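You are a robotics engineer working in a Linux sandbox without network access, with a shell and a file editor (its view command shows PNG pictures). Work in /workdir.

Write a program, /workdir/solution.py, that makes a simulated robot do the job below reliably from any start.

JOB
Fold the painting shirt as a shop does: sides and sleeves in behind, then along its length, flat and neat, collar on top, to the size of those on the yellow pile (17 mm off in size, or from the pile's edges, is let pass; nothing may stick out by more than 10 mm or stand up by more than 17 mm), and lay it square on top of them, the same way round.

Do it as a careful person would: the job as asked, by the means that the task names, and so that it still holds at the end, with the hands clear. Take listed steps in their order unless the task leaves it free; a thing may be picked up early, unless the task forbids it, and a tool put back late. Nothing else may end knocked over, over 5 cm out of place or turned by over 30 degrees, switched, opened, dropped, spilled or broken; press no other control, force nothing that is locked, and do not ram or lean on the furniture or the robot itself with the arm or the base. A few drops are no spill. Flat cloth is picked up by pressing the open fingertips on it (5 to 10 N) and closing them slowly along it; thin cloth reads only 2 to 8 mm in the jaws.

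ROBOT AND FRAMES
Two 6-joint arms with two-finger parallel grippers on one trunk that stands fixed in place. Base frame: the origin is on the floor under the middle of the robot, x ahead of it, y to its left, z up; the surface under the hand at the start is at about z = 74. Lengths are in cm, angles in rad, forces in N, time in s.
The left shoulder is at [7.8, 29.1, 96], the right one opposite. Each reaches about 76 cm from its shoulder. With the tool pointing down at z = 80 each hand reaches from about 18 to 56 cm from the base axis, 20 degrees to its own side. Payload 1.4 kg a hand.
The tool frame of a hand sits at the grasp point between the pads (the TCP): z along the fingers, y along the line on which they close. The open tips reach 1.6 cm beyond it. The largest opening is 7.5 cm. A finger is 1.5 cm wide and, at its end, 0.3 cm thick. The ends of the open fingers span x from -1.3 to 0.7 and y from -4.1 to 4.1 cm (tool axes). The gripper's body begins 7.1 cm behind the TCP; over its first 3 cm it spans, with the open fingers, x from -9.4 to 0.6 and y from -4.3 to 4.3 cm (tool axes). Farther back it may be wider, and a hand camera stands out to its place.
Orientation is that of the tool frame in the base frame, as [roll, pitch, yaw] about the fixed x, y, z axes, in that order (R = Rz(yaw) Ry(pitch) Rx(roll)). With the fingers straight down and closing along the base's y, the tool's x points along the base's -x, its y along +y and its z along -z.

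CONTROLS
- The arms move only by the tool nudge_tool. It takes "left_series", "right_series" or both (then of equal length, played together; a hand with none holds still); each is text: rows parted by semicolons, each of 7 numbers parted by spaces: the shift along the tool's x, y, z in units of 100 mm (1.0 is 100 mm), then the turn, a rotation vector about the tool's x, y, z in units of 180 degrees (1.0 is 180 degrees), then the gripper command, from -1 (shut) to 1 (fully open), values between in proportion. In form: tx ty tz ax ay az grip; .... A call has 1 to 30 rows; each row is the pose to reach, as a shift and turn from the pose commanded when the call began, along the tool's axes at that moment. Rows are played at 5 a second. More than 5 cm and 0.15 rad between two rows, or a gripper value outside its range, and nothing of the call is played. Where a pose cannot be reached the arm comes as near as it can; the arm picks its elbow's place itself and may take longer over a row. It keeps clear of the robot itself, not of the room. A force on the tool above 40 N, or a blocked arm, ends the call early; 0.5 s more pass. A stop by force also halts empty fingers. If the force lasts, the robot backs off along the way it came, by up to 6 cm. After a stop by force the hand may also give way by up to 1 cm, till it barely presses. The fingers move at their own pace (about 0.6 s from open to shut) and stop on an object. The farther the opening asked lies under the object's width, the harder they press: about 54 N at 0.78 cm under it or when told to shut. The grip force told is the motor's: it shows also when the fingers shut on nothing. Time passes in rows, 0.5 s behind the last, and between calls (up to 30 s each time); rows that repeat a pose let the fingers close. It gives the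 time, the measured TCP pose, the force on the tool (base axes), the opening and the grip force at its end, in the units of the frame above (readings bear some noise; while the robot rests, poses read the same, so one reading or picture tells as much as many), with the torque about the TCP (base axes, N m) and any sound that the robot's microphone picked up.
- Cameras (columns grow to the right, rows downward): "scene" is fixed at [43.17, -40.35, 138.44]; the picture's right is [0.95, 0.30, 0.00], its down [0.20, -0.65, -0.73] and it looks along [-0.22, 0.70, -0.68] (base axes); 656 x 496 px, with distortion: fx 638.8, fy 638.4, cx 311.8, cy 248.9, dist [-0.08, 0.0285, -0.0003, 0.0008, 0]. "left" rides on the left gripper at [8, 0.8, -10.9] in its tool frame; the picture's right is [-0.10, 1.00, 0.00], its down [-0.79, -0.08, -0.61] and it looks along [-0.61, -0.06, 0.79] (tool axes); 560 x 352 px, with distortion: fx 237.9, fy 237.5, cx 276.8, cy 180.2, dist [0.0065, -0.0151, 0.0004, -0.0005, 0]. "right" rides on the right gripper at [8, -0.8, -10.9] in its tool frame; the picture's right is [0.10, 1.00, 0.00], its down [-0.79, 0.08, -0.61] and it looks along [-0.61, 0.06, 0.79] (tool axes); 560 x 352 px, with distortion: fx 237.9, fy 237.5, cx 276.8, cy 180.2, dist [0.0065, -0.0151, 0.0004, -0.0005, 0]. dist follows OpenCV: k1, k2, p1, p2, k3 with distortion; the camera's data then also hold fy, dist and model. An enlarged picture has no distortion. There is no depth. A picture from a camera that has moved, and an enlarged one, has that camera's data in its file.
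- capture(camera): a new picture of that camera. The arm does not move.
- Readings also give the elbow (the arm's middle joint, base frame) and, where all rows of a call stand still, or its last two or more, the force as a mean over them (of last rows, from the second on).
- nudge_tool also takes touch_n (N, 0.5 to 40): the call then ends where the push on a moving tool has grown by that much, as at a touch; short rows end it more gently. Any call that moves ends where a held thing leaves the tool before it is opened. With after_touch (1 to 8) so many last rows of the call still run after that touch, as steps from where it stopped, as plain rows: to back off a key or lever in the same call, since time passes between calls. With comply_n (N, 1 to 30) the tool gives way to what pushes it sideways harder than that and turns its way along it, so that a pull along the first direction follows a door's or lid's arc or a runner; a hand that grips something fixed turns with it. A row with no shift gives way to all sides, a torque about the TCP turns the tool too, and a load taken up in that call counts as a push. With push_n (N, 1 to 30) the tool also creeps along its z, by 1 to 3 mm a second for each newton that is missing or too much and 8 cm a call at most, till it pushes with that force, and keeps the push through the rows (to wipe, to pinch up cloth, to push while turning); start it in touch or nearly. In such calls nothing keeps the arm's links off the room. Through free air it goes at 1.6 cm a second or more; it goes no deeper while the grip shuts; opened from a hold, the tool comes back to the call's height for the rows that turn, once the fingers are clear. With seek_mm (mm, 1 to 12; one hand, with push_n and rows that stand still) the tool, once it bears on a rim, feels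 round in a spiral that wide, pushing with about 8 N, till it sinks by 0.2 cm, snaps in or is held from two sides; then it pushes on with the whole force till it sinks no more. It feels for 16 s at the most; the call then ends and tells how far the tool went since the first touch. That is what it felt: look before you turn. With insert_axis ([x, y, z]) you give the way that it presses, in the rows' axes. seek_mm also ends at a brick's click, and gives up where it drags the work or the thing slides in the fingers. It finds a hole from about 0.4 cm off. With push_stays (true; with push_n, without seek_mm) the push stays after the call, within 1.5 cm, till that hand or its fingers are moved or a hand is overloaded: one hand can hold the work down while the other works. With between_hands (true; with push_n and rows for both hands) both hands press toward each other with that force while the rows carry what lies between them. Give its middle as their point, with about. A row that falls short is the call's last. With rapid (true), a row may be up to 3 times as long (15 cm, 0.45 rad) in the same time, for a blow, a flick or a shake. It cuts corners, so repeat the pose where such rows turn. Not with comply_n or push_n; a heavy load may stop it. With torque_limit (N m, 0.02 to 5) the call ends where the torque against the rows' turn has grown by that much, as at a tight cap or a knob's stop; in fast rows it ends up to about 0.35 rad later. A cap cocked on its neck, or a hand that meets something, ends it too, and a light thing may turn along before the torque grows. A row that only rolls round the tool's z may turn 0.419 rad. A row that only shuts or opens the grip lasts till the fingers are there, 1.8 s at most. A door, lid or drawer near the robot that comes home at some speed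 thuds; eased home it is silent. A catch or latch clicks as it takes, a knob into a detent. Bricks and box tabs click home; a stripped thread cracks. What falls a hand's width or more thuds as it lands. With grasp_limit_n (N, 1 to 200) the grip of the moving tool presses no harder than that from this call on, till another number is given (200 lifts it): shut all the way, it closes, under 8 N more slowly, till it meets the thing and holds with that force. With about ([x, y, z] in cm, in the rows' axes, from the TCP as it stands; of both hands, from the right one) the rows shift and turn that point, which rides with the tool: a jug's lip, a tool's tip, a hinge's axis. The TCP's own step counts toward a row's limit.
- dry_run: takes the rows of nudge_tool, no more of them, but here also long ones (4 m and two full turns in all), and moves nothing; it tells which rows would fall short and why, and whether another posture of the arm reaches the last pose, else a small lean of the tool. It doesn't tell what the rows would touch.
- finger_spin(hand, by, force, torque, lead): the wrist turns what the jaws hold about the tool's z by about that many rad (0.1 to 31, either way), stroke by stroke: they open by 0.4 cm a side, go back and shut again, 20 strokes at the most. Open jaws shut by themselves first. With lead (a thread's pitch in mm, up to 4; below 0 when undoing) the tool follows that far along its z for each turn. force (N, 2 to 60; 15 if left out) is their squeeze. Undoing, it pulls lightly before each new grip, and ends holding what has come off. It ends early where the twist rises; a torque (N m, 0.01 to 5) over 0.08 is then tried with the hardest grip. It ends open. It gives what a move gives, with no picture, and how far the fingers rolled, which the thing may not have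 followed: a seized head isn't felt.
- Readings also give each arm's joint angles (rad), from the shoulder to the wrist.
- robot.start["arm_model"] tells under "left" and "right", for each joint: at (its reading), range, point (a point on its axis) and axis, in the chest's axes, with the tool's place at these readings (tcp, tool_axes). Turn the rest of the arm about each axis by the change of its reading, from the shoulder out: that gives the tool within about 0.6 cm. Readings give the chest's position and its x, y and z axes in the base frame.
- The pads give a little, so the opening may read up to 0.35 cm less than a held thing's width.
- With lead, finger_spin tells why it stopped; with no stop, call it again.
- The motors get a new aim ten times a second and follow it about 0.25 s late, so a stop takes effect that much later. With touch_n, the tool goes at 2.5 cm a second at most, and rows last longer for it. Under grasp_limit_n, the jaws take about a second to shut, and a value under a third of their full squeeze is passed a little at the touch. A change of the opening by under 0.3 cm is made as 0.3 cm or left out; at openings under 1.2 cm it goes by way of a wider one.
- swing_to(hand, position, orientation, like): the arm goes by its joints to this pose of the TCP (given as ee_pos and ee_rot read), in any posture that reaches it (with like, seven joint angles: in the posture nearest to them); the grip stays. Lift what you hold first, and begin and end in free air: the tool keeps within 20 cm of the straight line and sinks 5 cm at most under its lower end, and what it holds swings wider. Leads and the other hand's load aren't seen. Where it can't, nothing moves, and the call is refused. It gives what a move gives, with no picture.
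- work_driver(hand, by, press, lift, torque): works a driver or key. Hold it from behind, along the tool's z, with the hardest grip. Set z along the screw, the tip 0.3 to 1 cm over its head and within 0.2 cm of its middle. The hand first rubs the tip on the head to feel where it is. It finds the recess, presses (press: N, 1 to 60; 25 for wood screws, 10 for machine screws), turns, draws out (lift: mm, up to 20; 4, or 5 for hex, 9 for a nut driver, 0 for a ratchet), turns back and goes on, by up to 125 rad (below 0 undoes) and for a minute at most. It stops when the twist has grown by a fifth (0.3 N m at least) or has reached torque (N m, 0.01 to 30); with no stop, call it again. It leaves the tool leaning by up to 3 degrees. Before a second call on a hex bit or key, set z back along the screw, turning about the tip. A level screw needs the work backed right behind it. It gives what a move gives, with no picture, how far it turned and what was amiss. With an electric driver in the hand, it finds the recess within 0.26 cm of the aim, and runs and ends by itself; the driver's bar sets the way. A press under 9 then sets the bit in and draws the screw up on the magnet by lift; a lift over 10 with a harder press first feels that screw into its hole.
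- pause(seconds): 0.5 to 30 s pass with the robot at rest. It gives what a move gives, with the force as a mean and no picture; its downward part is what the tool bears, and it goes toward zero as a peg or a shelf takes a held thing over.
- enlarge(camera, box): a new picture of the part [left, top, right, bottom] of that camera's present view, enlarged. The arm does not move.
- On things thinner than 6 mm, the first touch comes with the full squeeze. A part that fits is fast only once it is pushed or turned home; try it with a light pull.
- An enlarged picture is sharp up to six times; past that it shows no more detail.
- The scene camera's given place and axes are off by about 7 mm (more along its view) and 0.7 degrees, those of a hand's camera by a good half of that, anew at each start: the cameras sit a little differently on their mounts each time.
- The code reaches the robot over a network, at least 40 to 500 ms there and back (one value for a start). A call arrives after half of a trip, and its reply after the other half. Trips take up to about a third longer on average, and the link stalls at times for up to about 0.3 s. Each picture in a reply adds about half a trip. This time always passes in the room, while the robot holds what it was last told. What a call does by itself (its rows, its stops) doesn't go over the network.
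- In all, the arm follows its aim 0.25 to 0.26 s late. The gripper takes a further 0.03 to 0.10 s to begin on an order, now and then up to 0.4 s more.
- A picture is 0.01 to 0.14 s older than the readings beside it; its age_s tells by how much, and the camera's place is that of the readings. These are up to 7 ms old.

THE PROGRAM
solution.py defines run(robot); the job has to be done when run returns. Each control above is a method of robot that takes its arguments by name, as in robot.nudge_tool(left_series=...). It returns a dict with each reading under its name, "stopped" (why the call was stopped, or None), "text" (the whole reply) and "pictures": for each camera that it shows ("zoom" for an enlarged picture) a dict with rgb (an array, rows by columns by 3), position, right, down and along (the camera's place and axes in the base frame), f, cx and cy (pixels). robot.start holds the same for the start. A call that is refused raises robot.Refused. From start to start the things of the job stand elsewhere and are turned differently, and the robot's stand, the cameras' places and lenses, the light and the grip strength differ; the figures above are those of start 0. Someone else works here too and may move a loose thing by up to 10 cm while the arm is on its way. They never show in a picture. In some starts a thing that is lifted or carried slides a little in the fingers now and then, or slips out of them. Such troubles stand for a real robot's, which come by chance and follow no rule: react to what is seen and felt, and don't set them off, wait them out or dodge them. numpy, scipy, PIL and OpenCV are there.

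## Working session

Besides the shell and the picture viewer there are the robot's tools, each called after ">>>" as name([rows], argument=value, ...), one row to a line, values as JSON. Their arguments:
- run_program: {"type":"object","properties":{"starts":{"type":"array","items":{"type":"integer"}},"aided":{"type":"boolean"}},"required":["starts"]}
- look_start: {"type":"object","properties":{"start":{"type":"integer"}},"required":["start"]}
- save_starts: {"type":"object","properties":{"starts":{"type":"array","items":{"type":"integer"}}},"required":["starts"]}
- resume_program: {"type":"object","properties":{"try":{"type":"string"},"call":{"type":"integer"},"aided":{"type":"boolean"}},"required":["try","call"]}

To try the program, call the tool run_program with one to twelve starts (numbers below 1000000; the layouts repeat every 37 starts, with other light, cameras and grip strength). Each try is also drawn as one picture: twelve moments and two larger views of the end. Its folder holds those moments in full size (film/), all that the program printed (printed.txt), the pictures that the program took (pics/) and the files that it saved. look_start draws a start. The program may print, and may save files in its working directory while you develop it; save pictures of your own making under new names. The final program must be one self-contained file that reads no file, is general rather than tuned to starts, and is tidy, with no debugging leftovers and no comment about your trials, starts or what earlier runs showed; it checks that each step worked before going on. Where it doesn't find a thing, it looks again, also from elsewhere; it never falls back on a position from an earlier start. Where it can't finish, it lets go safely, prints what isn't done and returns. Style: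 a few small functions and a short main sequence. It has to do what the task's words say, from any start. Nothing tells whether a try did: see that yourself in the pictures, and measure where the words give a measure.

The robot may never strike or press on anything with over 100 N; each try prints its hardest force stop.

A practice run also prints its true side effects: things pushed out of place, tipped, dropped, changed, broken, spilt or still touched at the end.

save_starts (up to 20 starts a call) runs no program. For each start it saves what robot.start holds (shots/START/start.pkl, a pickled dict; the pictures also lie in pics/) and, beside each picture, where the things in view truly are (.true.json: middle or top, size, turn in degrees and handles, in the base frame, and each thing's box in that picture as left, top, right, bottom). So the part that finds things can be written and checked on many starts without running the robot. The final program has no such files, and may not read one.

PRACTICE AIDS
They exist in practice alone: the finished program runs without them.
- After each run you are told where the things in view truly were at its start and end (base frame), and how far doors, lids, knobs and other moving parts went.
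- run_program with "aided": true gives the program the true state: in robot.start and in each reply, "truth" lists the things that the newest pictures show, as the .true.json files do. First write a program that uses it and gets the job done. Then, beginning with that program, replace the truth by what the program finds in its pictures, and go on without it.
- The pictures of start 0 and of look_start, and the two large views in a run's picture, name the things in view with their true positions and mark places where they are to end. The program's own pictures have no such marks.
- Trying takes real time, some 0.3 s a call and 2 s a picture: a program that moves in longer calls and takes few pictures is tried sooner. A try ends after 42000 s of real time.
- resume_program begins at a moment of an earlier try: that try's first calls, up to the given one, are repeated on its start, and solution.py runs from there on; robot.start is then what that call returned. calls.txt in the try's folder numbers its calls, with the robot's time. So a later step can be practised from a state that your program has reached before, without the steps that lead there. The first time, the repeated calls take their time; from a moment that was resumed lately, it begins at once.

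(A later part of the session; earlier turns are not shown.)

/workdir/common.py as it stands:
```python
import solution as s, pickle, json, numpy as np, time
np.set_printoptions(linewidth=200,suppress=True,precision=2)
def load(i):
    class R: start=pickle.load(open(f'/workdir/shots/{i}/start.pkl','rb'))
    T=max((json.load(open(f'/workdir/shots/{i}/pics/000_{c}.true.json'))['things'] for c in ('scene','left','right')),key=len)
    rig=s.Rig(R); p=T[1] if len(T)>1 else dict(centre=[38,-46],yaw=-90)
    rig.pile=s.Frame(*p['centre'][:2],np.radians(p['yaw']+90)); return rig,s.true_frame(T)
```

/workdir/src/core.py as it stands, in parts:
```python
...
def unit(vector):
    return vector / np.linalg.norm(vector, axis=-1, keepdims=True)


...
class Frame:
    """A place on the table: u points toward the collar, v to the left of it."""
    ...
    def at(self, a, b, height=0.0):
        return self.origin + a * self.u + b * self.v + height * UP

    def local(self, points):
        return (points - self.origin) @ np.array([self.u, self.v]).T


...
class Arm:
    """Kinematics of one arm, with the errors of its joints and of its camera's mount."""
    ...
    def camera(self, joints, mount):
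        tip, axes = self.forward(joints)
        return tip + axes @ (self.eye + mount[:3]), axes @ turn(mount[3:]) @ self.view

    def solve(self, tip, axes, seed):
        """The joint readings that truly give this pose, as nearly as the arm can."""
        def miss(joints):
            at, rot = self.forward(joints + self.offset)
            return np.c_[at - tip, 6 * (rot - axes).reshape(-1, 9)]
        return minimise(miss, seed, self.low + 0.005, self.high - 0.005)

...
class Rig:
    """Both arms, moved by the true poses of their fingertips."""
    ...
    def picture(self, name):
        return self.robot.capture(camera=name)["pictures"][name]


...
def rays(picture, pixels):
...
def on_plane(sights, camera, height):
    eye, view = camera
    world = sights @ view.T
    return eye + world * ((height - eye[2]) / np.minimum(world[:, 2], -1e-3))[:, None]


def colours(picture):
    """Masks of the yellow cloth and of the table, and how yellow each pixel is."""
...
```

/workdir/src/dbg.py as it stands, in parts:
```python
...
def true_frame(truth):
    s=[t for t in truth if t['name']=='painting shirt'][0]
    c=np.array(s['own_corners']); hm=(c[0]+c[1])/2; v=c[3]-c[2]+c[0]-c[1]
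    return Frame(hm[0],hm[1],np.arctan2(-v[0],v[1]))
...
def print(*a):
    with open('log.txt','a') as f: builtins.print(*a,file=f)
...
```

```bash
cd /workdir && ls runs | tail -30; for d in runs/019_*; do echo == $d; grep -v -E "^(miss|left|right| *$)" $d/log.txt | cut -c1-220; done; cat crop.py mont.py t4.py summ.py
```

```text
017_start22
017_start23
017_start3
017_start31
017_start32
017_start34
017_start4
017_start6
017_start8
017_start9
018_start14
018_start20
018_start22
018_start23
018_start25
018_start3
018_start31
018_start32
018_start34
018_start6
018_start8
018_start9
019_start11
019_start14
019_start2
019_start23
019_start32
019_start4
019_start7
019_start8
== runs/019_start11
[([49.5, -32.7, 77.1], 12.0), ([50.6, -31.5, 75.0], 9.0)]
goal [ 49.6 -43.7  74. ] -11.0
plan 2 0.0 0.0 0 0.0 gap False
1 r [ 46.8 -20.   75. ] y[ 0.98  0.21 -0.  ] z[ 0.09 -0.43 -0.9 ] 
-4 r [ 51.5 -33.9  75. ] y[ 0.98 -0.19  0.  ] z[-0.08 -0.43 -0.9 ] 
[([50.1, -41.6, 77.1], -11.0), ([51.5, -40.6, 75.0], -9.0)]
plan 2 0.0 0.4 15 0.2 gap False
1 r [ 47.6 -54.4  75. ] y[-0.98  0.19  0.  ] z[ 0.08  0.43 -0.9 ] 
-4 r [ 51.6 -42.5  75. ] y[-0.99 -0.15  0.02] z[-0.07  0.32 -0.94] 
[([50.7, -32.8, 77.1], 9.0), ([52.0, -33.9, 75.0], 3.0)]
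== runs/019_start14
[([45.3, -45.6, 77.1], -24.0), ([46.2, -45.2, 75.0], -27.0)]
goal [ 42.9 -56.3  74. ] -1.0
plan 2 0.0 0.0 0 0.0 gap False
1 r [ 50.6 -33.7  75. ] y[ 0.91 -0.41 -0.  ] z[-0.04 -0.09 -0.99] 
-4 r [ 43.1 -46.3  75. ] y[ 1.   -0.02  0.  ] z[-0.  -0.1 -1. ] 
[([43.4, -56.1, 77.1], -4.0), ([44.7, -55.0, 75.0], -5.0)]
plan 2 0.5 0.5 0 0.0 gap False
1 r [ 42.5 -69.1  75. ] y[ 1.   -0.07  0.05] z[ 0.04 -0.16 -0.99] 
-4 r [ 41.2 -54.7  75. ] y[ 0.91 -0.41 -0.  ] z[ 0.04  0.09 -1.  ] 
[([44.9, -44.5, 77.1], -20.0), ([46.0, -44.9, 75.0], -21.0)]
== runs/019_start2
[([32.7, -49.2, 77.1], 5.0), ([33.9, -48.5, 75.0], 3.0)]
goal [ 31.5 -60.1  74. ] -18.0
plan 2 0.0 0.0 0 0.0 gap False
1 r [ 31.6 -36.2  75. ] y[-1.   -0.09  0.  ] z[ 0.01 -0.1  -1.  ] 
-4 r [ 34.5 -50.6  75. ] y[-0.95  0.31 -0.  ] z[-0.03 -0.09 -1.  ] 
[([31.7, -59.3, 77.1], -16.0), ([32.7, -59.2, 75.0], -20.0)]
plan 1 0.1 0.1 0 0.0 gap False
1 r [ 28.1 -71.8  75. ] y[ 0.96 -0.28  0.  ] z[ 0.03  0.09 -1.  ] 
-4 r [ 33.6 -59.2  75. ] y[ 1.    0.09 -0.  ] z[-0.01  0.1  -0.99] 
[([32.8, -49.3, 77.1], 8.0), ([33.9, -48.8, 75.0], 6.0)]
== runs/019_start23
[([31.0, -32.4, 77.1], 0.0), ([32.0, -32.1, 75.0], -2.0)]
goal [ 33.2 -43.2  74. ] 23.0
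plan 2 0.0 0.0 15 0.0 gap False
1 r [ 31.  -19.4  75. ] y[-1.  0.  0.] z[-0.   -0.44 -0.9 ] 
-4 r [ 29.3 -34.   75. ] y[-0.92 -0.39  0.  ] z[ 0.17 -0.4  -0.9 ] 
[([32.8, -42.9, 77.1], 22.0), ([33.6, -42.1, 75.0], 19.0)]
plan 1 0.2 0.2 0 0.0 gap False
1 r [ 37.7 -55.   75. ] y[0.93 0.37 0.01] z[-0.13  0.34 -0.93] 
-4 r [ 31.  -42.4  75. ] y[ 1.  0. -0.] z[-0.    0.44 -0.9 ] 
[([30.3, -32.7, 77.1], 4.0), ([31.5, -32.4, 75.0], 4.0)]
== runs/019_start32
[([33.0, -45.5, 77.1], -27.0), ([33.8, -45.1, 75.0], -29.0)]
goal [ 30.1 -56.1  74. ] -4.0
plan 2 0.0 0.0 1 0.0 gap False
1 r [ 38.9 -33.9  74.6] y[ 0.89 -0.45 -0.  ] z[-0.05 -0.09 -0.99] 
-4 r [ 30.8 -46.1  74.6] y[ 1.   -0.07  0.  ] z[-0.01 -0.1  -1.  ] 
[([30.4, -56.2, 77.1], -8.0), ([31.8, -55.4, 75.0], -8.0)]
plan 1 0.0 0.0 0 0.0 gap False
1 r [ 28.6 -69.1  74.6] y[ 0.99 -0.14 -0.  ] z[ 0.01  0.1  -0.99] 
-4 r [ 28.5 -54.4  74.6] y[ 0.89 -0.45 -0.  ] z[ 0.05  0.09 -1.  ] 
[([32.4, -43.7, 77.1], -23.0), ([33.6, -43.9, 75.0], -24.0)]
== runs/019_start4
[([38.6, -28.6, 77.1], 30.0), ([39.1, -28.1, 75.0], 28.0)]
goal [ 42.1 -39.   74. ] 7.0
plan 2 0.0 0.0 0 0.0 gap False
1 r [ 32.1 -17.3  74.6] y[-0.87 -0.5   0.  ] z[ 0.05 -0.09 -1.  ] 
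-4 r [ 40.9 -29.1  74.6] y[-0.99 -0.12 -0.  ] z[ 0.01 -0.1  -1.  ] 
[([42.3, -39.0, 77.1], 7.0), ([43.5, -38.1, 75.0], 4.0)]
plan 2 0.0 0.0 0 0.0 gap False
1 r [ 43.9 -51.9  74.6] y[ 0.99  0.12 -0.  ] z[-0.01  0.1  -0.99] 
-4 r [ 43.6 -37.3  74.6] y[ 0.87  0.5  -0.  ] z[-0.05  0.09 -1.  ] 
[([39.8, -28.9, 77.1], 30.0), ([40.6, -28.9, 75.0], 29.0)]
== runs/019_start7
[([32.8, -21.8, 77.1], -1.0), ([33.8, -21.6, 75.0], -4.0)]
goal [ 34.8 -32.6  74. ] 22.0
plan 2 0.0 0.0 0 0.0 gap False
1 r [33.  -8.8 75. ] y[-1.    0.02  0.  ] z[-0.01 -0.44 -0.9 ] 
-4 r [ 31.1 -23.3  75. ] y[-0.93 -0.37  0.  ] z[ 0.16 -0.4  -0.9 ] 
[([34.5, -32.5, 77.1], 20.0), ([35.3, -31.7, 75.0], 18.0)]
plan 1 0.0 0.0 0 0.0 gap False
1 r [ 38.9 -44.7  75. ] y[ 0.94  0.34 -0.  ] z[-0.15  0.41 -0.9 ] 
-4 r [ 32.6 -31.8  75. ] y[ 1.   -0.02 -0.  ] z[ 0.01  0.43 -0.9 ] 
[([32.4, -23.0, 77.1], 4.0), ([33.6, -22.3, 75.0], 2.0)]
== runs/019_start8
[([34.0, -45.3, 77.1], -30.0), ([34.8, -45.0, 75.0], -33.0)]
goal [ 30.5 -55.7  74. ] -7.0
plan 2 0.0 0.0 17 0.0 gap False
1 r [ 40.5 -34.   74.6] y[-0.87  0.5   0.  ] z[-0.05 -0.09 -0.99] 
-4 r [ 31.7 -45.8  74.6] y[-0.99  0.12  0.  ] z[-0.01 -0.1  -1.  ] 
[([32.1, -52.1, 77.1], -11.0), ([33.2, -53.0, 75.0], -11.0)]
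plan 2 0.0 0.0 0 0.0 gap False
1 r [ 29.6 -64.9  74.6] y[ 0.98 -0.19 -0.  ] z[ 0.02  0.1  -0.99] 
-4 r [ 29.  -54.   74.6] y[ 0.87 -0.5  -0.  ] z[ 0.05  0.09 -1.  ] 
[([33.1, -47.2, 77.1], -21.0), ([34.0, -47.8, 75.0], -21.0)]
"crop.py RUN TAG [cols] [view index] [z] [k]: top views round the cloth, one per start"
import sys,glob,pickle,cv2,numpy as np
A=sys.argv; run,tag=A[1:3]; cols=int(A[3]) if len(A)>3 else 6; ims=[]
for f in sorted(glob.glob(f'/workdir/runs/{run}_start*/views_{tag}.pkl')):
    (eye,view),p=pickle.load(open(f,'rb'))[int(A[4]) if len(A)>4 else -1]; t=f.split('_')[-1][:-4]; big=t[0] in 'AB'
    m=p['target']; z=float(A[5]) if len(A)>5 and float(A[5]) else m[2]+.5; hx,hy,k=(26,16,7.5) if big else (16,16,11)
    if len(A)>6: k=float(A[6])
    a,b=np.meshgrid(m[0]-np.arange(-hx,hx,1/k),m[1]-np.arange(-hy,hy,1/k),indexing='ij')
    Y=(np.stack([a,b,a*0+z],-1)-eye)@view; n=Y[...,:2]/np.maximum(Y[...,2:],1e-3); r=np.minimum((n*n).sum(-1),3); d=p['dist']; n=n*(1+d[0]*r+d[1]*r*r)[...,None]
    im=cv2.remap(p['rgb'][...,::-1].copy(),np.float32(n[...,0]*p['f']+p['cx']),np.float32(n[...,1]*p['fy']+p['cy']),cv2.INTER_CUBIC)
    cv2.putText(im,f.split('/')[-2]+' '+t,(4,14),0,.5,(0,0,255),1); ims.append(im)
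ims+=[ims[0]*0]*(-len(ims)%cols)
cv2.imwrite('/workdir/pics/%s.png'%tag[0],np.vstack([np.hstack(ims[i:i+cols]) for i in range(0,len(ims),cols)]))
import sys,cv2,numpy as np
def mont(files,out,cols=3,w=600):
    ims=[]
    for f in files:
        a=cv2.imread(f); a=cv2.resize(a,(w,int(a.shape[0]*w/a.shape[1])),interpolation=cv2.INTER_AREA if w<a.shape[1] else cv2.INTER_CUBIC)
        cv2.putText(a,'/'.join(f.split('/')[-3:]).replace('pics/','').replace('runs/','')[:-4],(4,14),0,.45,(0,0,255),1); ims.append(a)
    rows=[]
    for i in range(0,len(ims),cols):
        r=ims[i:i+cols]; h=max(a.shape[0] for a in r)
        r=[np.pad(a,((0,h-a.shape[0]),(0,0),(0,0))) for a in r]+[np.zeros((h,w,3),np.uint8)]*(cols-len(r))
        rows.append(np.hstack(r))
    cv2.imwrite(out,np.vstack(rows))
if __name__=='__main__': mont(sys.argv[3:],'/workdir/pics/m.png',int(sys.argv[1]),int(sys.argv[2]))
from common import *
import sys
s.print=lambda *a:None
rig,S=load(23)
F=s.Frame(43,7,.17)
for x,y,ang in eval(sys.argv[1]):
    E=rig.pile=s.Frame(x,y,np.radians(ang))
    def k(G,d,h,t=0): return [*G.at(d,0,h),G.angle-np.pi/2,t]
    keys=np.array([k(F,0,0),k(F,2,27),k(E,10,27),k(E,8,22),k(E,-5,9.7,.2),k(E,-9,6.2,.4),k(E,-11,9,.4)])
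    rows=s.between(keys,[3,5,1,3,1,1]); P=s.plan(rig,rows,[{rig.left:(-5.3,.9),rig.right:(5.3,-.4)}]); o=[]
    for i in (0,3,8,12,13):
        for a,q in P[i].items():
            p,r=a.forward(q); h=s.heading(rows[i,3]); o.append('%3.0f/%3.0f/%.1f'%(np.degrees(np.arcsin(r[:,2]@h)),np.degrees(np.arcsin(r[:,1]@h)),np.linalg.norm(p-rows[i,:3]+a.side*5.3*h)))
        o.append('|')
    print(x,y,'%3d'%ang,*o)
import json,pickle,numpy as np
for i in range(37):
    T={}
    for c in ['scene','right','left']:
        th=json.load(open(f'shots/{i}/pics/000_{c}.true.json'))['things']
        if len(th)>len(T): T=th
    s=T[0]; c=np.array(s['own_corners'])[:,:2]; n=np.array(s['neck'][:2])
    hm=(c[0]+c[1])/2; d=n-hm
    d0=pickle.load(open(f'shots/{i}/start.pkl','rb')); sc=d0['pictures']['scene']
    print(i,'c',s['centre'],'ang %.0f'%np.degrees(np.arctan2(d[1],d[0])),'hem %.1f len %.1f span %.1f'%(np.linalg.norm(c[0]-c[1]),np.linalg.norm(d),np.linalg.norm(c[2]-c[3])),'|',len(T)-1,[(t['name'][:6],t['centre'],t['size'],t['yaw']) for t in T[1:2]], [t['name'] for t in T[1:] if 'folded painting' not in t['name']], sc['position'].round(0))
```

```bash
cd /workdir && python summ.py; cat shots/0/pics/000_scene.true.json | head -c 2500
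```

```text
0 c [44.9, 9.9, 74.2] ang 15 hem 33.3 len 43.5 span 50.5 | 2 [('folded', [33.4, -36.1, 77.1], [18.9, 22.9, 2.1], -114.0)] [] [ 43. -40. 138.]
1 c [42.0, -0.6, 74.2] ang -3 hem 33.2 len 43.5 span 50.5 | 2 [('folded', [41.3, -46.1, 77.1], [18.9, 22.9, 2.1], -103.0)] [] [ 27.  37. 143.]
2 c [46.4, -3.0, 74.2] ang 7 hem 33.4 len 43.4 span 50.5 | 2 [('folded', [32.7, -49.2, 77.1], [18.9, 22.9, 2.1], -85.0)] [] [ 69. -36. 140.]
3 c [43.5, -10.2, 74.2] ang 3 hem 33.3 len 43.5 span 50.5 | 2 [('folded', [36.2, -46.3, 77.1], [18.9, 22.9, 2.1], -106.0)] [] [ 69. -10. 145.]
4 c [51.6, 15.1, 74.2] ang 1 hem 33.3 len 43.5 span 50.5 | 2 [('folded', [38.6, -28.6, 77.1], [18.9, 22.9, 2.1], -60.0)] [] [ 59.  47. 142.]
5 c [52.3, -6.6, 74.2] ang 8 hem 33.3 len 43.4 span 50.5 | 2 [('folded', [40.0, -48.8, 77.1], [18.9, 22.9, 2.1], -114.0)] [] [ 77. -38. 137.]
6 c [46.9, 5.5, 74.2] ang -1 hem 33.2 len 43.5 span 50.4 | 2 [('folded', [44.1, -38.4, 77.1], [18.9, 22.9, 2.1], -95.0)] [] [ 71.  39. 132.]
7 c [44.4, 13.0, 74.2] ang -4 hem 33.3 len 43.4 span 50.5 | 2 [('folded', [32.8, -21.8, 77.1], [18.9, 22.9, 2.1], -91.0)] [] [ -9.  52. 126.]
8 c [47.2, 1.3, 74.2] ang 26 hem 33.2 len 43.4 span 50.4 | 2 [('folded', [34.0, -45.3, 77.1], [18.9, 22.9, 2.1], -120.0)] [] [ 72.  -7. 146.]
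9 c [44.8, 6.5, 74.2] ang -5 hem 33.3 len 43.4 span 50.5 | 2 [('folded', [33.3, -33.7, 77.1], [18.9, 22.9, 2.1], -81.0)] [] [ 69.   2. 147.]
10 c [43.8, 2.5, 74.2] ang -5 hem 33.3 len 43.4 span 50.5 | 2 [('folded', [37.6, -37.9, 77.1], [18.9, 22.9, 2.1], -73.0)] [] [ 60. -36. 135.]
11 c [46.8, 12.1, 74.2] ang 8 hem 33.3 len 43.4 span 50.5 | 2 [('folded', [49.5, -32.7, 77.1], [18.9, 22.9, 2.1], -78.0)] [] [ 75. -39. 126.]
12 c [42.5, 4.7, 74.2] ang -0 hem 33.3 len 43.5 span 50.4 | 2 [('folded', [42.4, -41.3, 77.1], [18.9, 22.9, 2.1], -108.0)] [] [ 29. -53. 129.]
13 c [49.1, 2.1, 74.2] ang 5 hem 33.3 len 43.4 span 50.5 | 2 [('folded', [37.8, -43.6, 77.1], [18.9, 22.9, 2.1], -78.0)] [] [ 70. -18. 145.]
14 c [47.1, 0.0, 74.2] ang 11 hem 33.3 len 43.4 span 50.4 | 2 [('folded', [45.3, -45.6, 77.1], [18.9, 22.9, 2.1], -114.0)] [] [ 71.   5. 145.]
15 c [46.0, -1.4, 74.2] ang 4 hem 33.3 len 43.4 span 50.4 | 0 [] [] [ 31. -48. 136.]
16 c [46.9, 1.8, 74.2] ang 5 hem 33.3 len 43.4 span 50.4 | 2 [('folded', [31.0, -31.7, 77.1], [18.9, 22.9, 2.1], -90.0)] [] [ 61. -47. 129.]
17 c [46.2, 0.1, 74.2] ang 18 hem 33.3 len 43.5 span 50.4 | 2 [('folded', [34.7, -46.4, 77.1], [18.9, 22.9, 2.1], -107.0)] [] [ 68. -36. 136.]
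18 c [52.3, 10.9, 74.2] ang 5 hem 33.3 len 43.4 span 50.4 | 2 [('folded', [45.1, -35.5, 77.1], [18.9, 22.9, 2.1], -97.0)] [] [ 79. -25. 135.]
19 c [50.9, 6.9, 74.2] ang 8 hem 33.3 len 43.4 span 50.4 | 2 [('folded', [40.7, -43.8, 77.1], [18.9, 22.9, 2.1], -68.0)] [] [ 42. -55. 131.]
20 c [42.2, 13.9, 74.2] ang -4 hem 33.3 len 43.4 span 50.4 | 2 [('folded', [36.1, -37.0, 77.1], [18.9, 22.9, 2.1], -87.0)] [] [ 66.  28. 144.]
21 c [50.7, 8.5, 74.2] ang 16 hem 33.3 len 43.5 span 50.4 | 2 [('folded', [41.0, -35.5, 77.1], [18.9, 22.9, 2.1], -60.0)] [] [ 66. -46. 126.]
22 c [45.9, 0.9, 74.2] ang 10 hem 33.3 len 43.5 span 50.4 | 2 [('folded', [32.9, -40.6, 77.1], [18.9, 22.9, 2.1], -112.0)] [] [ 71.  26. 139.]
23 c [43.9, 2.6, 74.2] ang 8 hem 33.2 len 43.5 span 50.5 | 2 [('folded', [31.0, -32.4, 77.1], [18.9, 22.9, 2.1], -90.0)] [] [ 72.  14. 142.]
24 c [47.0, 6.8, 74.2] ang 17 hem 33.3 len 43.4 span 50.5 | 2 [('folded', [29.8, -37.6, 77.1], [18.9, 22.9, 2.1], -81.0)] [] [ 72. -15. 144.]
25 c [43.1, 6.0, 74.2] ang 12 hem 33.3 len 43.5 span 50.5 | 2 [('folded', [35.4, -41.6, 77.1], [18.9, 22.9, 2.1], -77.0)] [] [ 46. -54. 126.]
26 c [43.3, 2.0, 74.2] ang -4 hem 33.3 len 43.4 span 50.4 | 2 [('folded', [31.2, -41.9, 77.1], [18.9, 22.9, 2.1], -75.0)] [] [ 41. -59. 124.]
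27 c [46.9, 2.2, 74.2] ang 5 hem 33.3 len 43.4 span 50.5 | 2 [('folded', [39.0, -41.1, 77.1], [18.9, 22.9, 2.1], -93.0)] [] [ 56. -43. 137.]
28 c [43.6, 4.6, 74.2] ang -8 hem 33.3 len 43.5 span 50.4 | 2 [('folded', [37.7, -42.9, 77.1], [18.9, 22.9, 2.1], -68.0)] [] [ 68. -26. 138.]
29 c [43.9, 6.9, 74.2] ang 13 hem 33.3 len 43.4 span 50.5 | 2 [('folded', [31.8, -35.1, 77.1], [18.9, 22.9, 2.1], -109.0)] [] [ 42. -32. 144.]
30 c [43.3, -2.7, 74.2] ang -2 hem 33.3 len 43.4 span 50.4 | 2 [('folded', [33.6, -38.9, 77.1], [18.9, 22.9, 2.1], -84.0)] [] [-25. -72. 140.]
31 c [46.0, 4.4, 74.2] ang 5 hem 33.3 len 43.4 span 50.5 | 2 [('folded', [37.5, -32.8, 77.1], [18.9, 22.9, 2.1], -84.0)] [] [ 76.   8. 142.]
32 c [45.7, 1.2, 74.2] ang 11 hem 33.4 len 43.4 span 50.4 | 2 [('folded', [33.0, -45.5, 77.1], [18.9, 22.9, 2.1], -117.0)] [] [ 68.  17. 144.]
33 c [47.6, -4.3, 74.2] ang 9 hem 33.3 len 43.5 span 50.5 | 2 [('folded', [34.3, -43.5, 77.1], [18.9, 22.9, 2.1], -92.0)] [] [ 66. -41. 139.]
34 c [43.5, 11.2, 74.2] ang 13 hem 33.3 len 43.4 span 50.6 | 2 [('folded', [34.5, -37.1, 77.1], [18.9, 22.9, 2.1], -106.0)] [] [ 72.  19. 142.]
35 c [52.8, 6.2, 74.2] ang 16 hem 33.3 len 43.4 span 50.5 | 2 [('folded', [39.8, -34.8, 77.1], [18.9, 22.9, 2.1], -102.0)] [] [ 31. -48. 139.]
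36 c [50.1, 7.1, 74.2] ang -6 hem 33.4 len 43.5 span 50.4 | 2 [('folded', [44.0, -39.5, 77.1], [18.9, 22.9, 2.1], -64.0)] [] [ 77.   4. 145.]
{"time_s": 0.0, "things": [{"name": "painting shirt", "centre": [44.9, 9.9, 74.2], "corners": [[18.2, 20.0, 74.2], [26.8, -12.2, 74.2], [62.5, -11.6, 74.3], [49.5, 37.2, 74.3]], "top_z": 74.8, "own_corners": [[18.2, 20.0, 74.2], [26.8, -12.2, 74.2], [62.5, -11.6, 74.3], [49.5, 37.2, 74.3]], "lies_open": 1.0, "neck": [64.5, 15.1, 74.2], "box": [241, 234, 640, 517]}, {"name": "folded painting shirt", "centre": [33.4, -36.1, 77.1], "size": [18.9, 22.9, 2.1], "yaw": -114.0, "tilt": 0, "foot_top_z": [76.1, 78.2]}, {"name": "folded painting shirt", "centre": [34.3, -35.6, 75.0], "size": [18.9, 22.9, 2.1], "yaw": -116.0, "tilt": 0, "foot_top_z": [73.8, 76.2]}]}
```

View /workdir/start0/pics/000_scene.png

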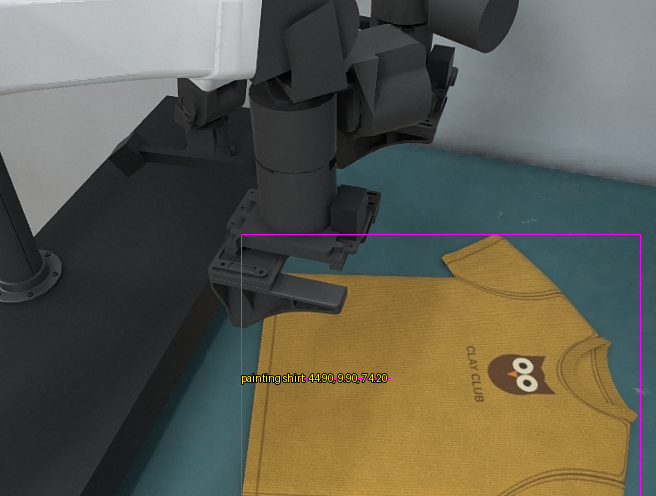

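```bash
cd /workdir && cat > t12.py <<'E'
import pickle,cv2,numpy as np,glob
ims=[]
for n in (11,2,8,4):
    D,cal,(tips,scene)=pickle.load(open(f'runs/019_start{n}/data.pkl','rb'))
    print(n,len(D),[d[0] for d in D])
    ims.append(np.hstack([cv2.resize(d[2]['rgb'][...,::-1],None,fx=.8,fy=.8) for d in D[:4]]))
cv2.imwrite('pics/m.png',np.vstack(ims))
E
python t12.py
```

```text
11 16 ['right', 'right', 'right', 'right', 'right', 'right', 'right', 'right', 'left', 'left', 'left', 'left', 'right', 'right', 'right', 'right']
2 15 ['right', 'right', 'right', 'right', 'right', 'right', 'right', 'right', 'left', 'left', 'left', 'right', 'right', 'right', 'right']
8 16 ['right', 'right', 'right', 'right', 'right', 'right', 'right', 'right', 'left', 'left', 'left', 'left', 'right', 'right', 'right', 'right']
4 16 ['right', 'right', 'right', 'right', 'right', 'right', 'right', 'right', 'left', 'left', 'left', 'left', 'right', 'right', 'right', 'right']
```

View /workdir/pics/m.png

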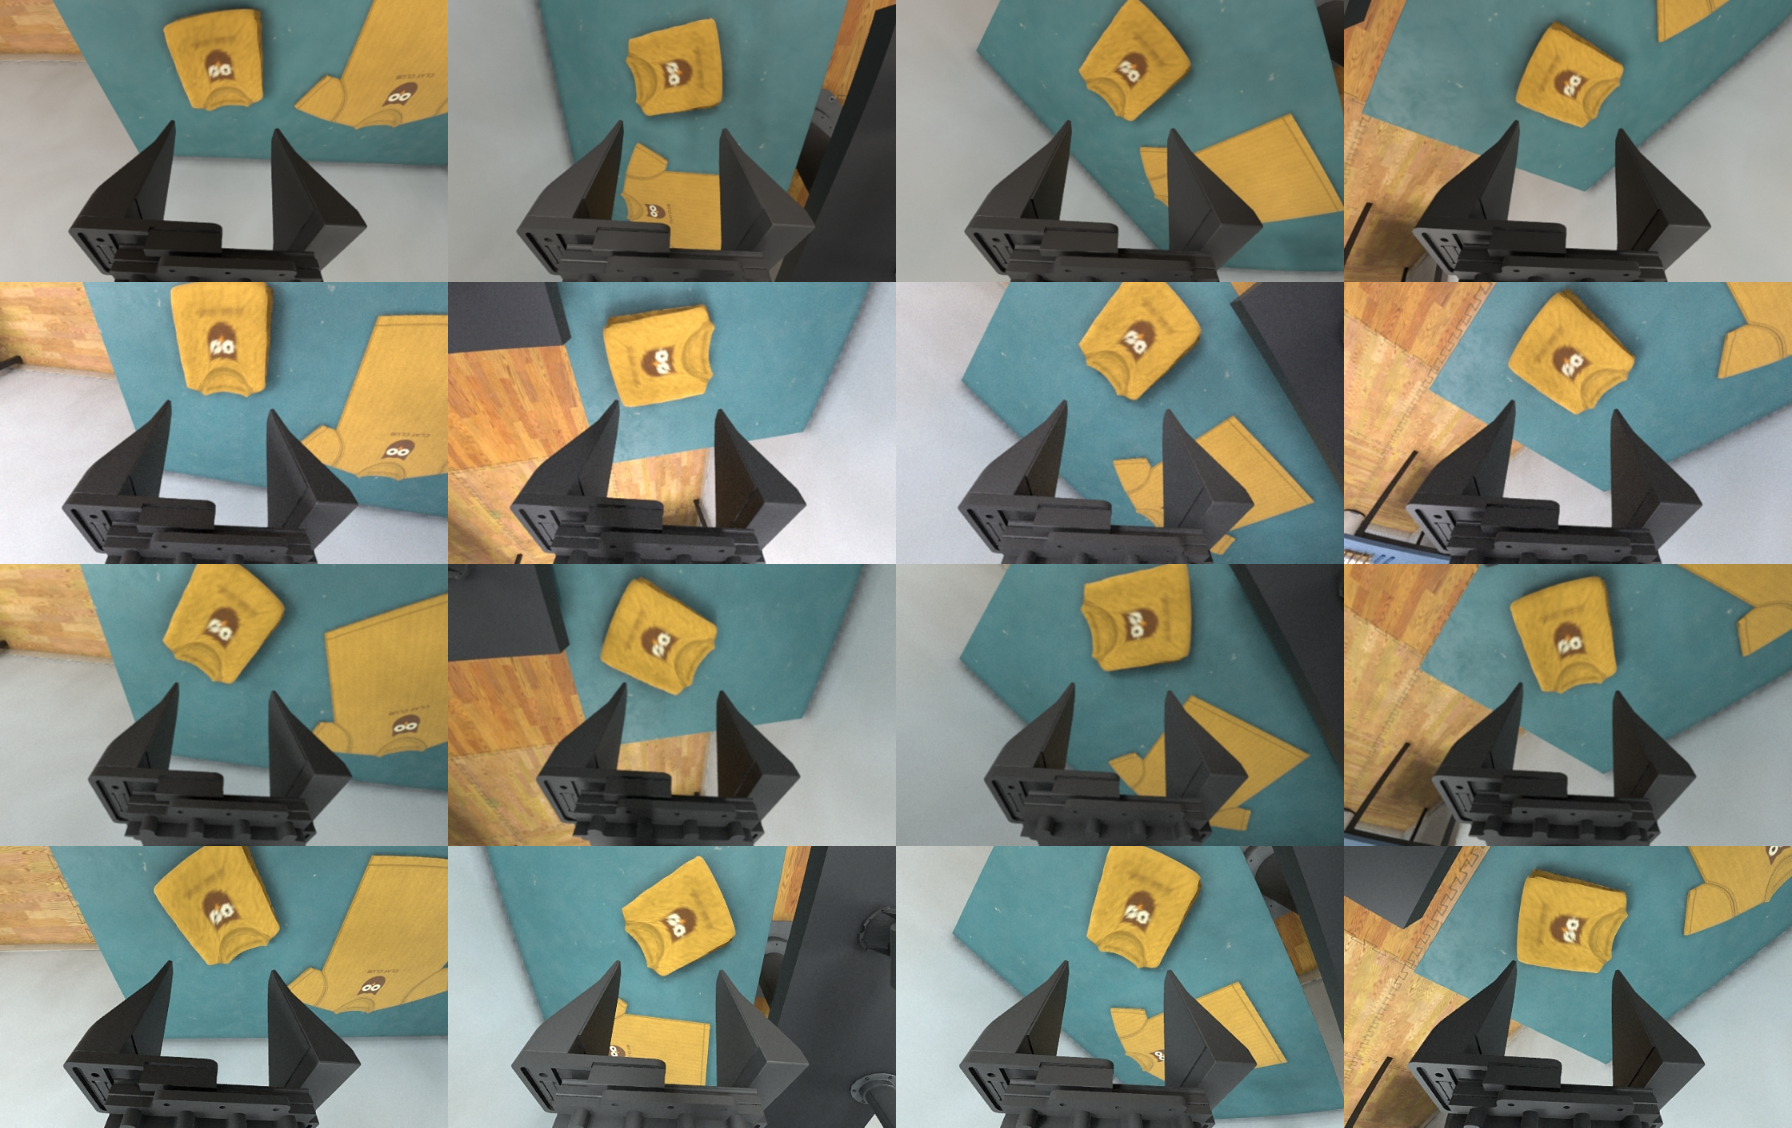

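```bash
cd /workdir && cat > t13.py <<'E'
from common import *
import cv2
def rig_of(d):
    st=pickle.load(open(d+'/state_P.pkl','rb')); rig=s.Rig.__new__(s.Rig); rig.arms=[]
    for v in st['arms']:
        a=s.Arm.__new__(s.Arm); vars(a).update(v); rig.arms.append(a)
    rig.left,rig.right=rig.arms; rig.scene=st['scene']; return rig
def slabs(T):
    p=sorted([t for t in T if t['name'].startswith('folded')],key=lambda t:-t['centre'][2]); return [s.Frame(*t['centre'][:2],np.radians(t['yaw']+90)) for t in p]
def rect(cam,p,F,z,k=12,h=16,c=(0,0)):
    eye,view=cam
    a,b=np.meshgrid(c[0]-np.arange(-h,h,1/k),c[1]-np.arange(-h,h,1/k),indexing='ij')
    X=F.origin+a[...,None]*F.u+b[...,None]*F.v; X[...,2]=z
    Y=(X-eye)@view; n=Y[...,:2]/np.maximum(Y[...,2:],1e-3); r=np.minimum((n*n).sum(-1),3); d=p['dist']; n=n*(1+d[0]*r+d[1]*r*r)[...,None]
    return cv2.remap(p['rgb'][...,::-1].copy(),np.float32(n[...,0]*p['f']+p['cx']),np.float32(n[...,1]*p['fy']+p['cy']),cv2.INTER_CUBIC)
if __name__=='__main__':
    rows=[]
    for n in (7,4,23):
        d=f'runs/019_start{n}'; rig=rig_of(d); D=pickle.load(open(d+'/data.pkl','rb'))[0]; r=[]
        for name,q,p,T in D[:4]:
            a=getattr(rig,name); cam=a.camera(q+a.offset,a.mount); F=slabs(T)[0]; im=rect(cam,p,F,77.3); print(n,F.local(cam[0]),cam[0][2])
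            im[12::60,::4]=255; im[::4,12::60]=255; cv2.rectangle(im,(int((16-9.45)*12),int((16-11.45)*12)),(int((16+9.45)*12),int((16+11.45)*12)),(0,0,255)); r.append(im)
        rows.append(np.hstack(r))
    cv2.imwrite('pics/m.png',np.vstack(rows))
E
python t13.py
```

```text
7 [-12.94  -2.99] 114.45844775498819
7 [-8.02 -7.22] 117.31636281412763
7 [-9.73 -6.65] 115.98348806866792
7 [-5.15 -6.48] 119.46199392177174
4 [-13.89   7.35] 114.53813220164498
4 [-11.29   0.36] 119.75177973139232
4 [-12.78   2.01] 117.31791633810326
4 [-12.44  10.3 ] 116.01770175534315
23 [-11.76   1.08] 112.8210542847108
23 [-6.99 -4.46] 117.19707291547346
23 [-8.58 -3.52] 115.83550823331107
23 [-12.36   3.08] 113.20086321899107
```

View /workdir/pics/m.png

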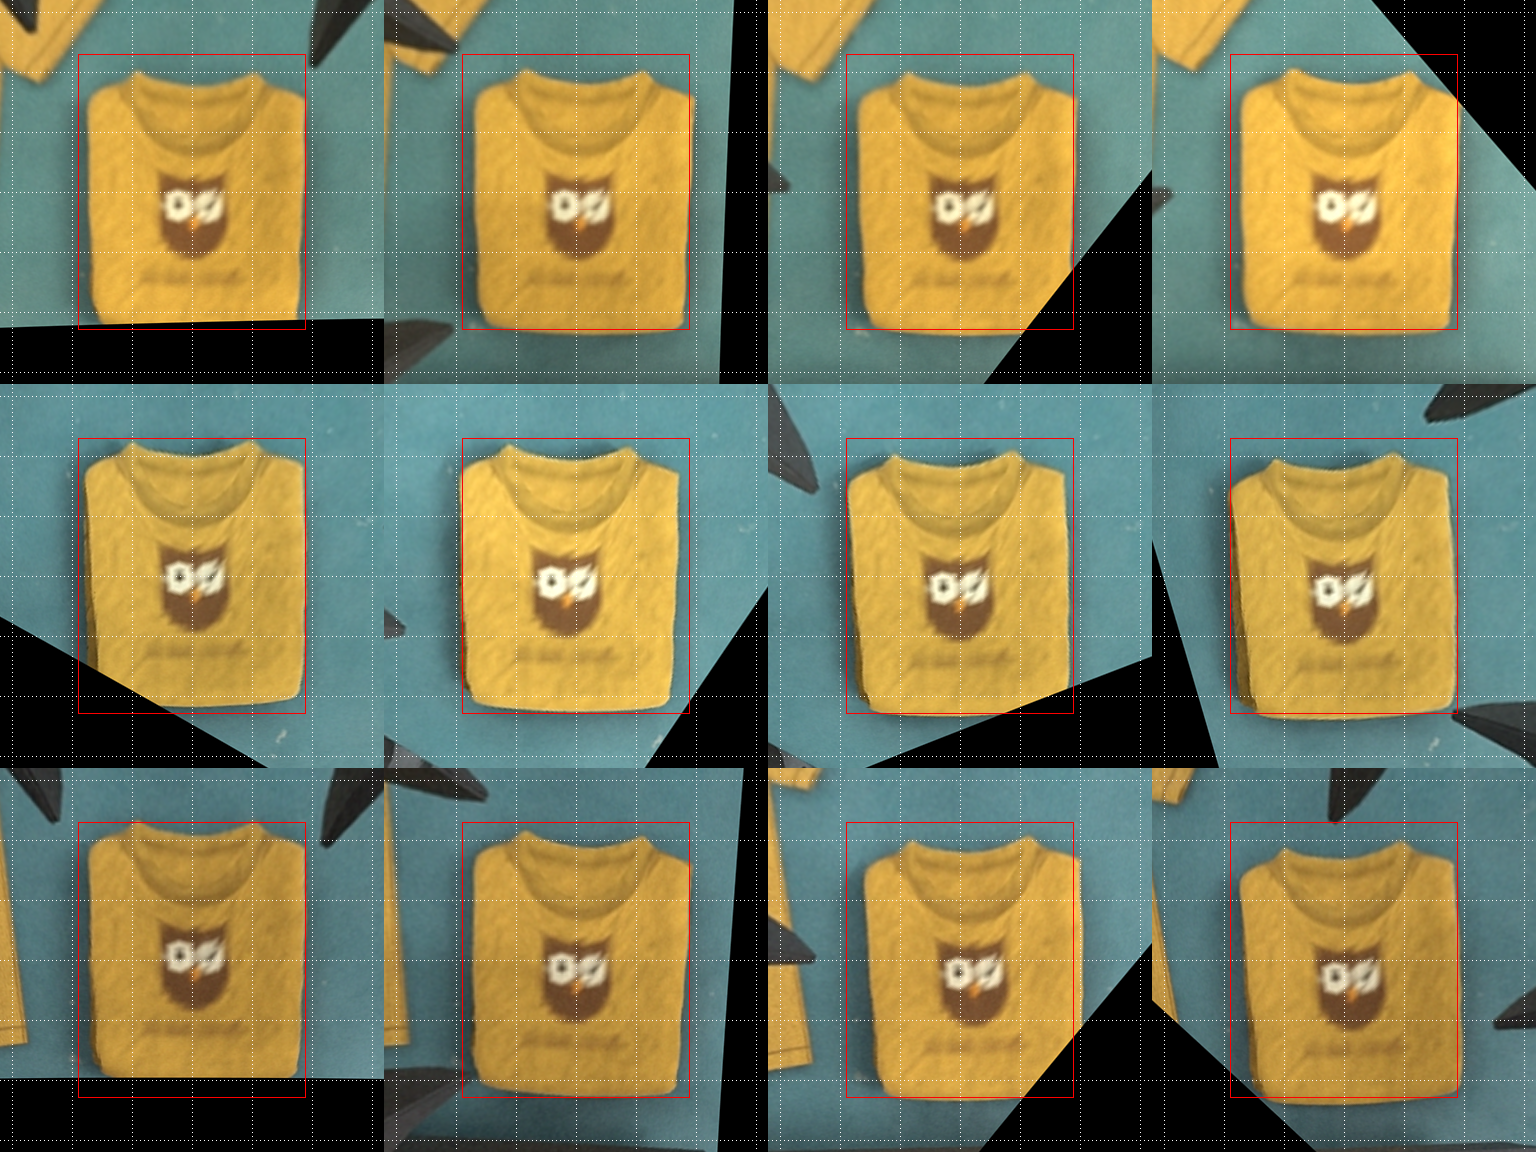

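```bash
cd /workdir && cat > t14.py <<'E'
from t13 import *
from scipy import ndimage as ndi
def eye_sights(picture):
    cloth,_,yellow=s.colours(picture); red,green,blue=cv2.split(picture['rgb'].astype(np.float32))
    inside=ndi.binary_erosion(ndi.binary_fill_holes(cloth),iterations=4)
    around=cv2.medianBlur(picture['rgb'],41).astype(float)
    row,col=np.nonzero(inside&(blue>.62*red)&(green>1.05*around[...,1])&(blue>1.6*around[...,2]))
    return s.rays(picture,np.c_[col,row])
def eyes(cam,p,near,z):
    P=s.on_plane(eye_sights(p),cam,z); P=P[np.linalg.norm((P-near)[:,:2],axis=1)<6]
    return (P.mean(0),len(P)) if len(P) else (None,0)
if __name__=='__main__':
  for n in (7,4,23,11,14,2,32,8):
    d=f'runs/019_start{n}'; rig=rig_of(d); D,cal,(tips,scene)=pickle.load(open(d+'/data.pkl','rb')); A=np.zeros((3,3)); b=np.zeros(3); o=[]
    i0=[x[0] for x in D].index('left')
    for name,q,p,T in D[i0:]:
        a=getattr(rig,name); cam=a.camera(q+a.offset,a.mount); F=slabs(D[-1][3])[0]; e,k=eyes(cam,p,F.origin,78)
        if e is None: o.append(name[0]+'-'); continue
        u=s.unit(e-cam[0]); M=np.eye(3)-np.outer(u,u); A+=M; b+=M@cam[0]; o.append('%s%s'%(name[0],F.local(e).round(1)))
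    X=np.linalg.solve(A,b); print(n,F.local(X),X[2].round(1),*o)
    S=s.true_frame(D[0][3]) if any(t['name']=='painting shirt' for t in D[0][3]) else None; F=slabs(D[0][3])[0]
    e,k=eyes(rig.scene,scene,S.at(32,0),74.3); e2,k2=eyes(rig.scene,scene,F.origin,78); print('   scene',k and S.local(e),k,k2 and F.local(e2),k2,F.local(rig.scene[0]))
E
OMP_NUM_THREADS=1 python t14.py
```

```text
7 [-1.24 -0.16] 78.1 l[-1.  -0.3] l[-0.9 -0.2] l[-1.1 -0.2] l[-1.2 -0.2] r[-1.5 -0. ] r[-1.4 -0.2] r[-1.4 -0.2] r[-1.2 -0.1]
   scene [32.6  -0.24] 256 0 0 [-43.29  73.41]
4 [-0.86  0.3 ] 78.0 l[-0.9  0.6] l[-0.9  0.8] l[-0.7 -0.1] l[-0.8  0.1] r[-0.2 -0.1] r[-0.7  0.7] r[-1.1  0.2] r[-1.4  0.3]
   scene [32.19  1.  ] 630 [0.28 1.08] 238 [55.71 55.8 ]
23 [-0.69 -0.41] 77.8 l[-0.5 -0.7] l[-0.9 -0.2] l[-0.6 -0.5] l[-0.5  0.4] r[ 0.2 -0.1] r[-0.8 -0.2] r[-1.2 -1. ] r[-1.7 -0.2]
   scene 0 0 [0.41 0.34] 355 [41.44 46.03]
11 [ 0.26 -0.88] 77.4 l[ 0.  -0.7] l[ 0.  -0.7] l[ 0.5 -0.2] l[ 0.2 -0.4] r[ 0.1 -0.6] r[ 0.2 -0.7] r[-0.2 -1.2] r[-0.7 -0.5]
   scene [33.79 -0.37] 494 0 0 [ 23.84 -12.38]
14 [-1.1 -1.2] 77.7 l[-0.  -0.8] l[-0.3 -0.8] l[-0.2  0. ] l[ 0.3 -1.1] r[-2.2 -1.7] r[-2.4 -1.6] r[-2.  -1.9] r[-2.6 -1.7]
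   scene 0 0 0 0 [ 3.83 56.47]
2 [-1.4  -0.16] 77.5 l[-1.5  0.4] l[-0.9  0.9] l[-1.9 -0. ] r[-0.7 -0.6] r[-1.9 -0. ] r[-1.4  0.4] r[-2.  0.]
   scene [32.38 -0.31] 630 0 0 [36.96 10.43]
32 [-1.24 -1.6 ] 77.1 l[-1.2 -0.9] l[-1.4 -0.8] l[-1.2 -0.4] l[-1.5 -1.2] r[-1.8 -1.9] r[-1.7 -1.8] r[-1.7 -1.9] r[-2.1 -1.7]
   scene 0 0 [-1.5  -0.14] 292 [ 2.12 71.08]
8 [-1.39 -0.99] 77.7 l- l[-2.1  0.8] l[-0.7 -1.4] l[-1.1 -1.1] r[-0.7 -1. ] r[-1.9 -1.5] r[-2.1 -0.4] r[-2.1 -1.4]
   scene 0 0 0 0 [14.5 52. ]
```

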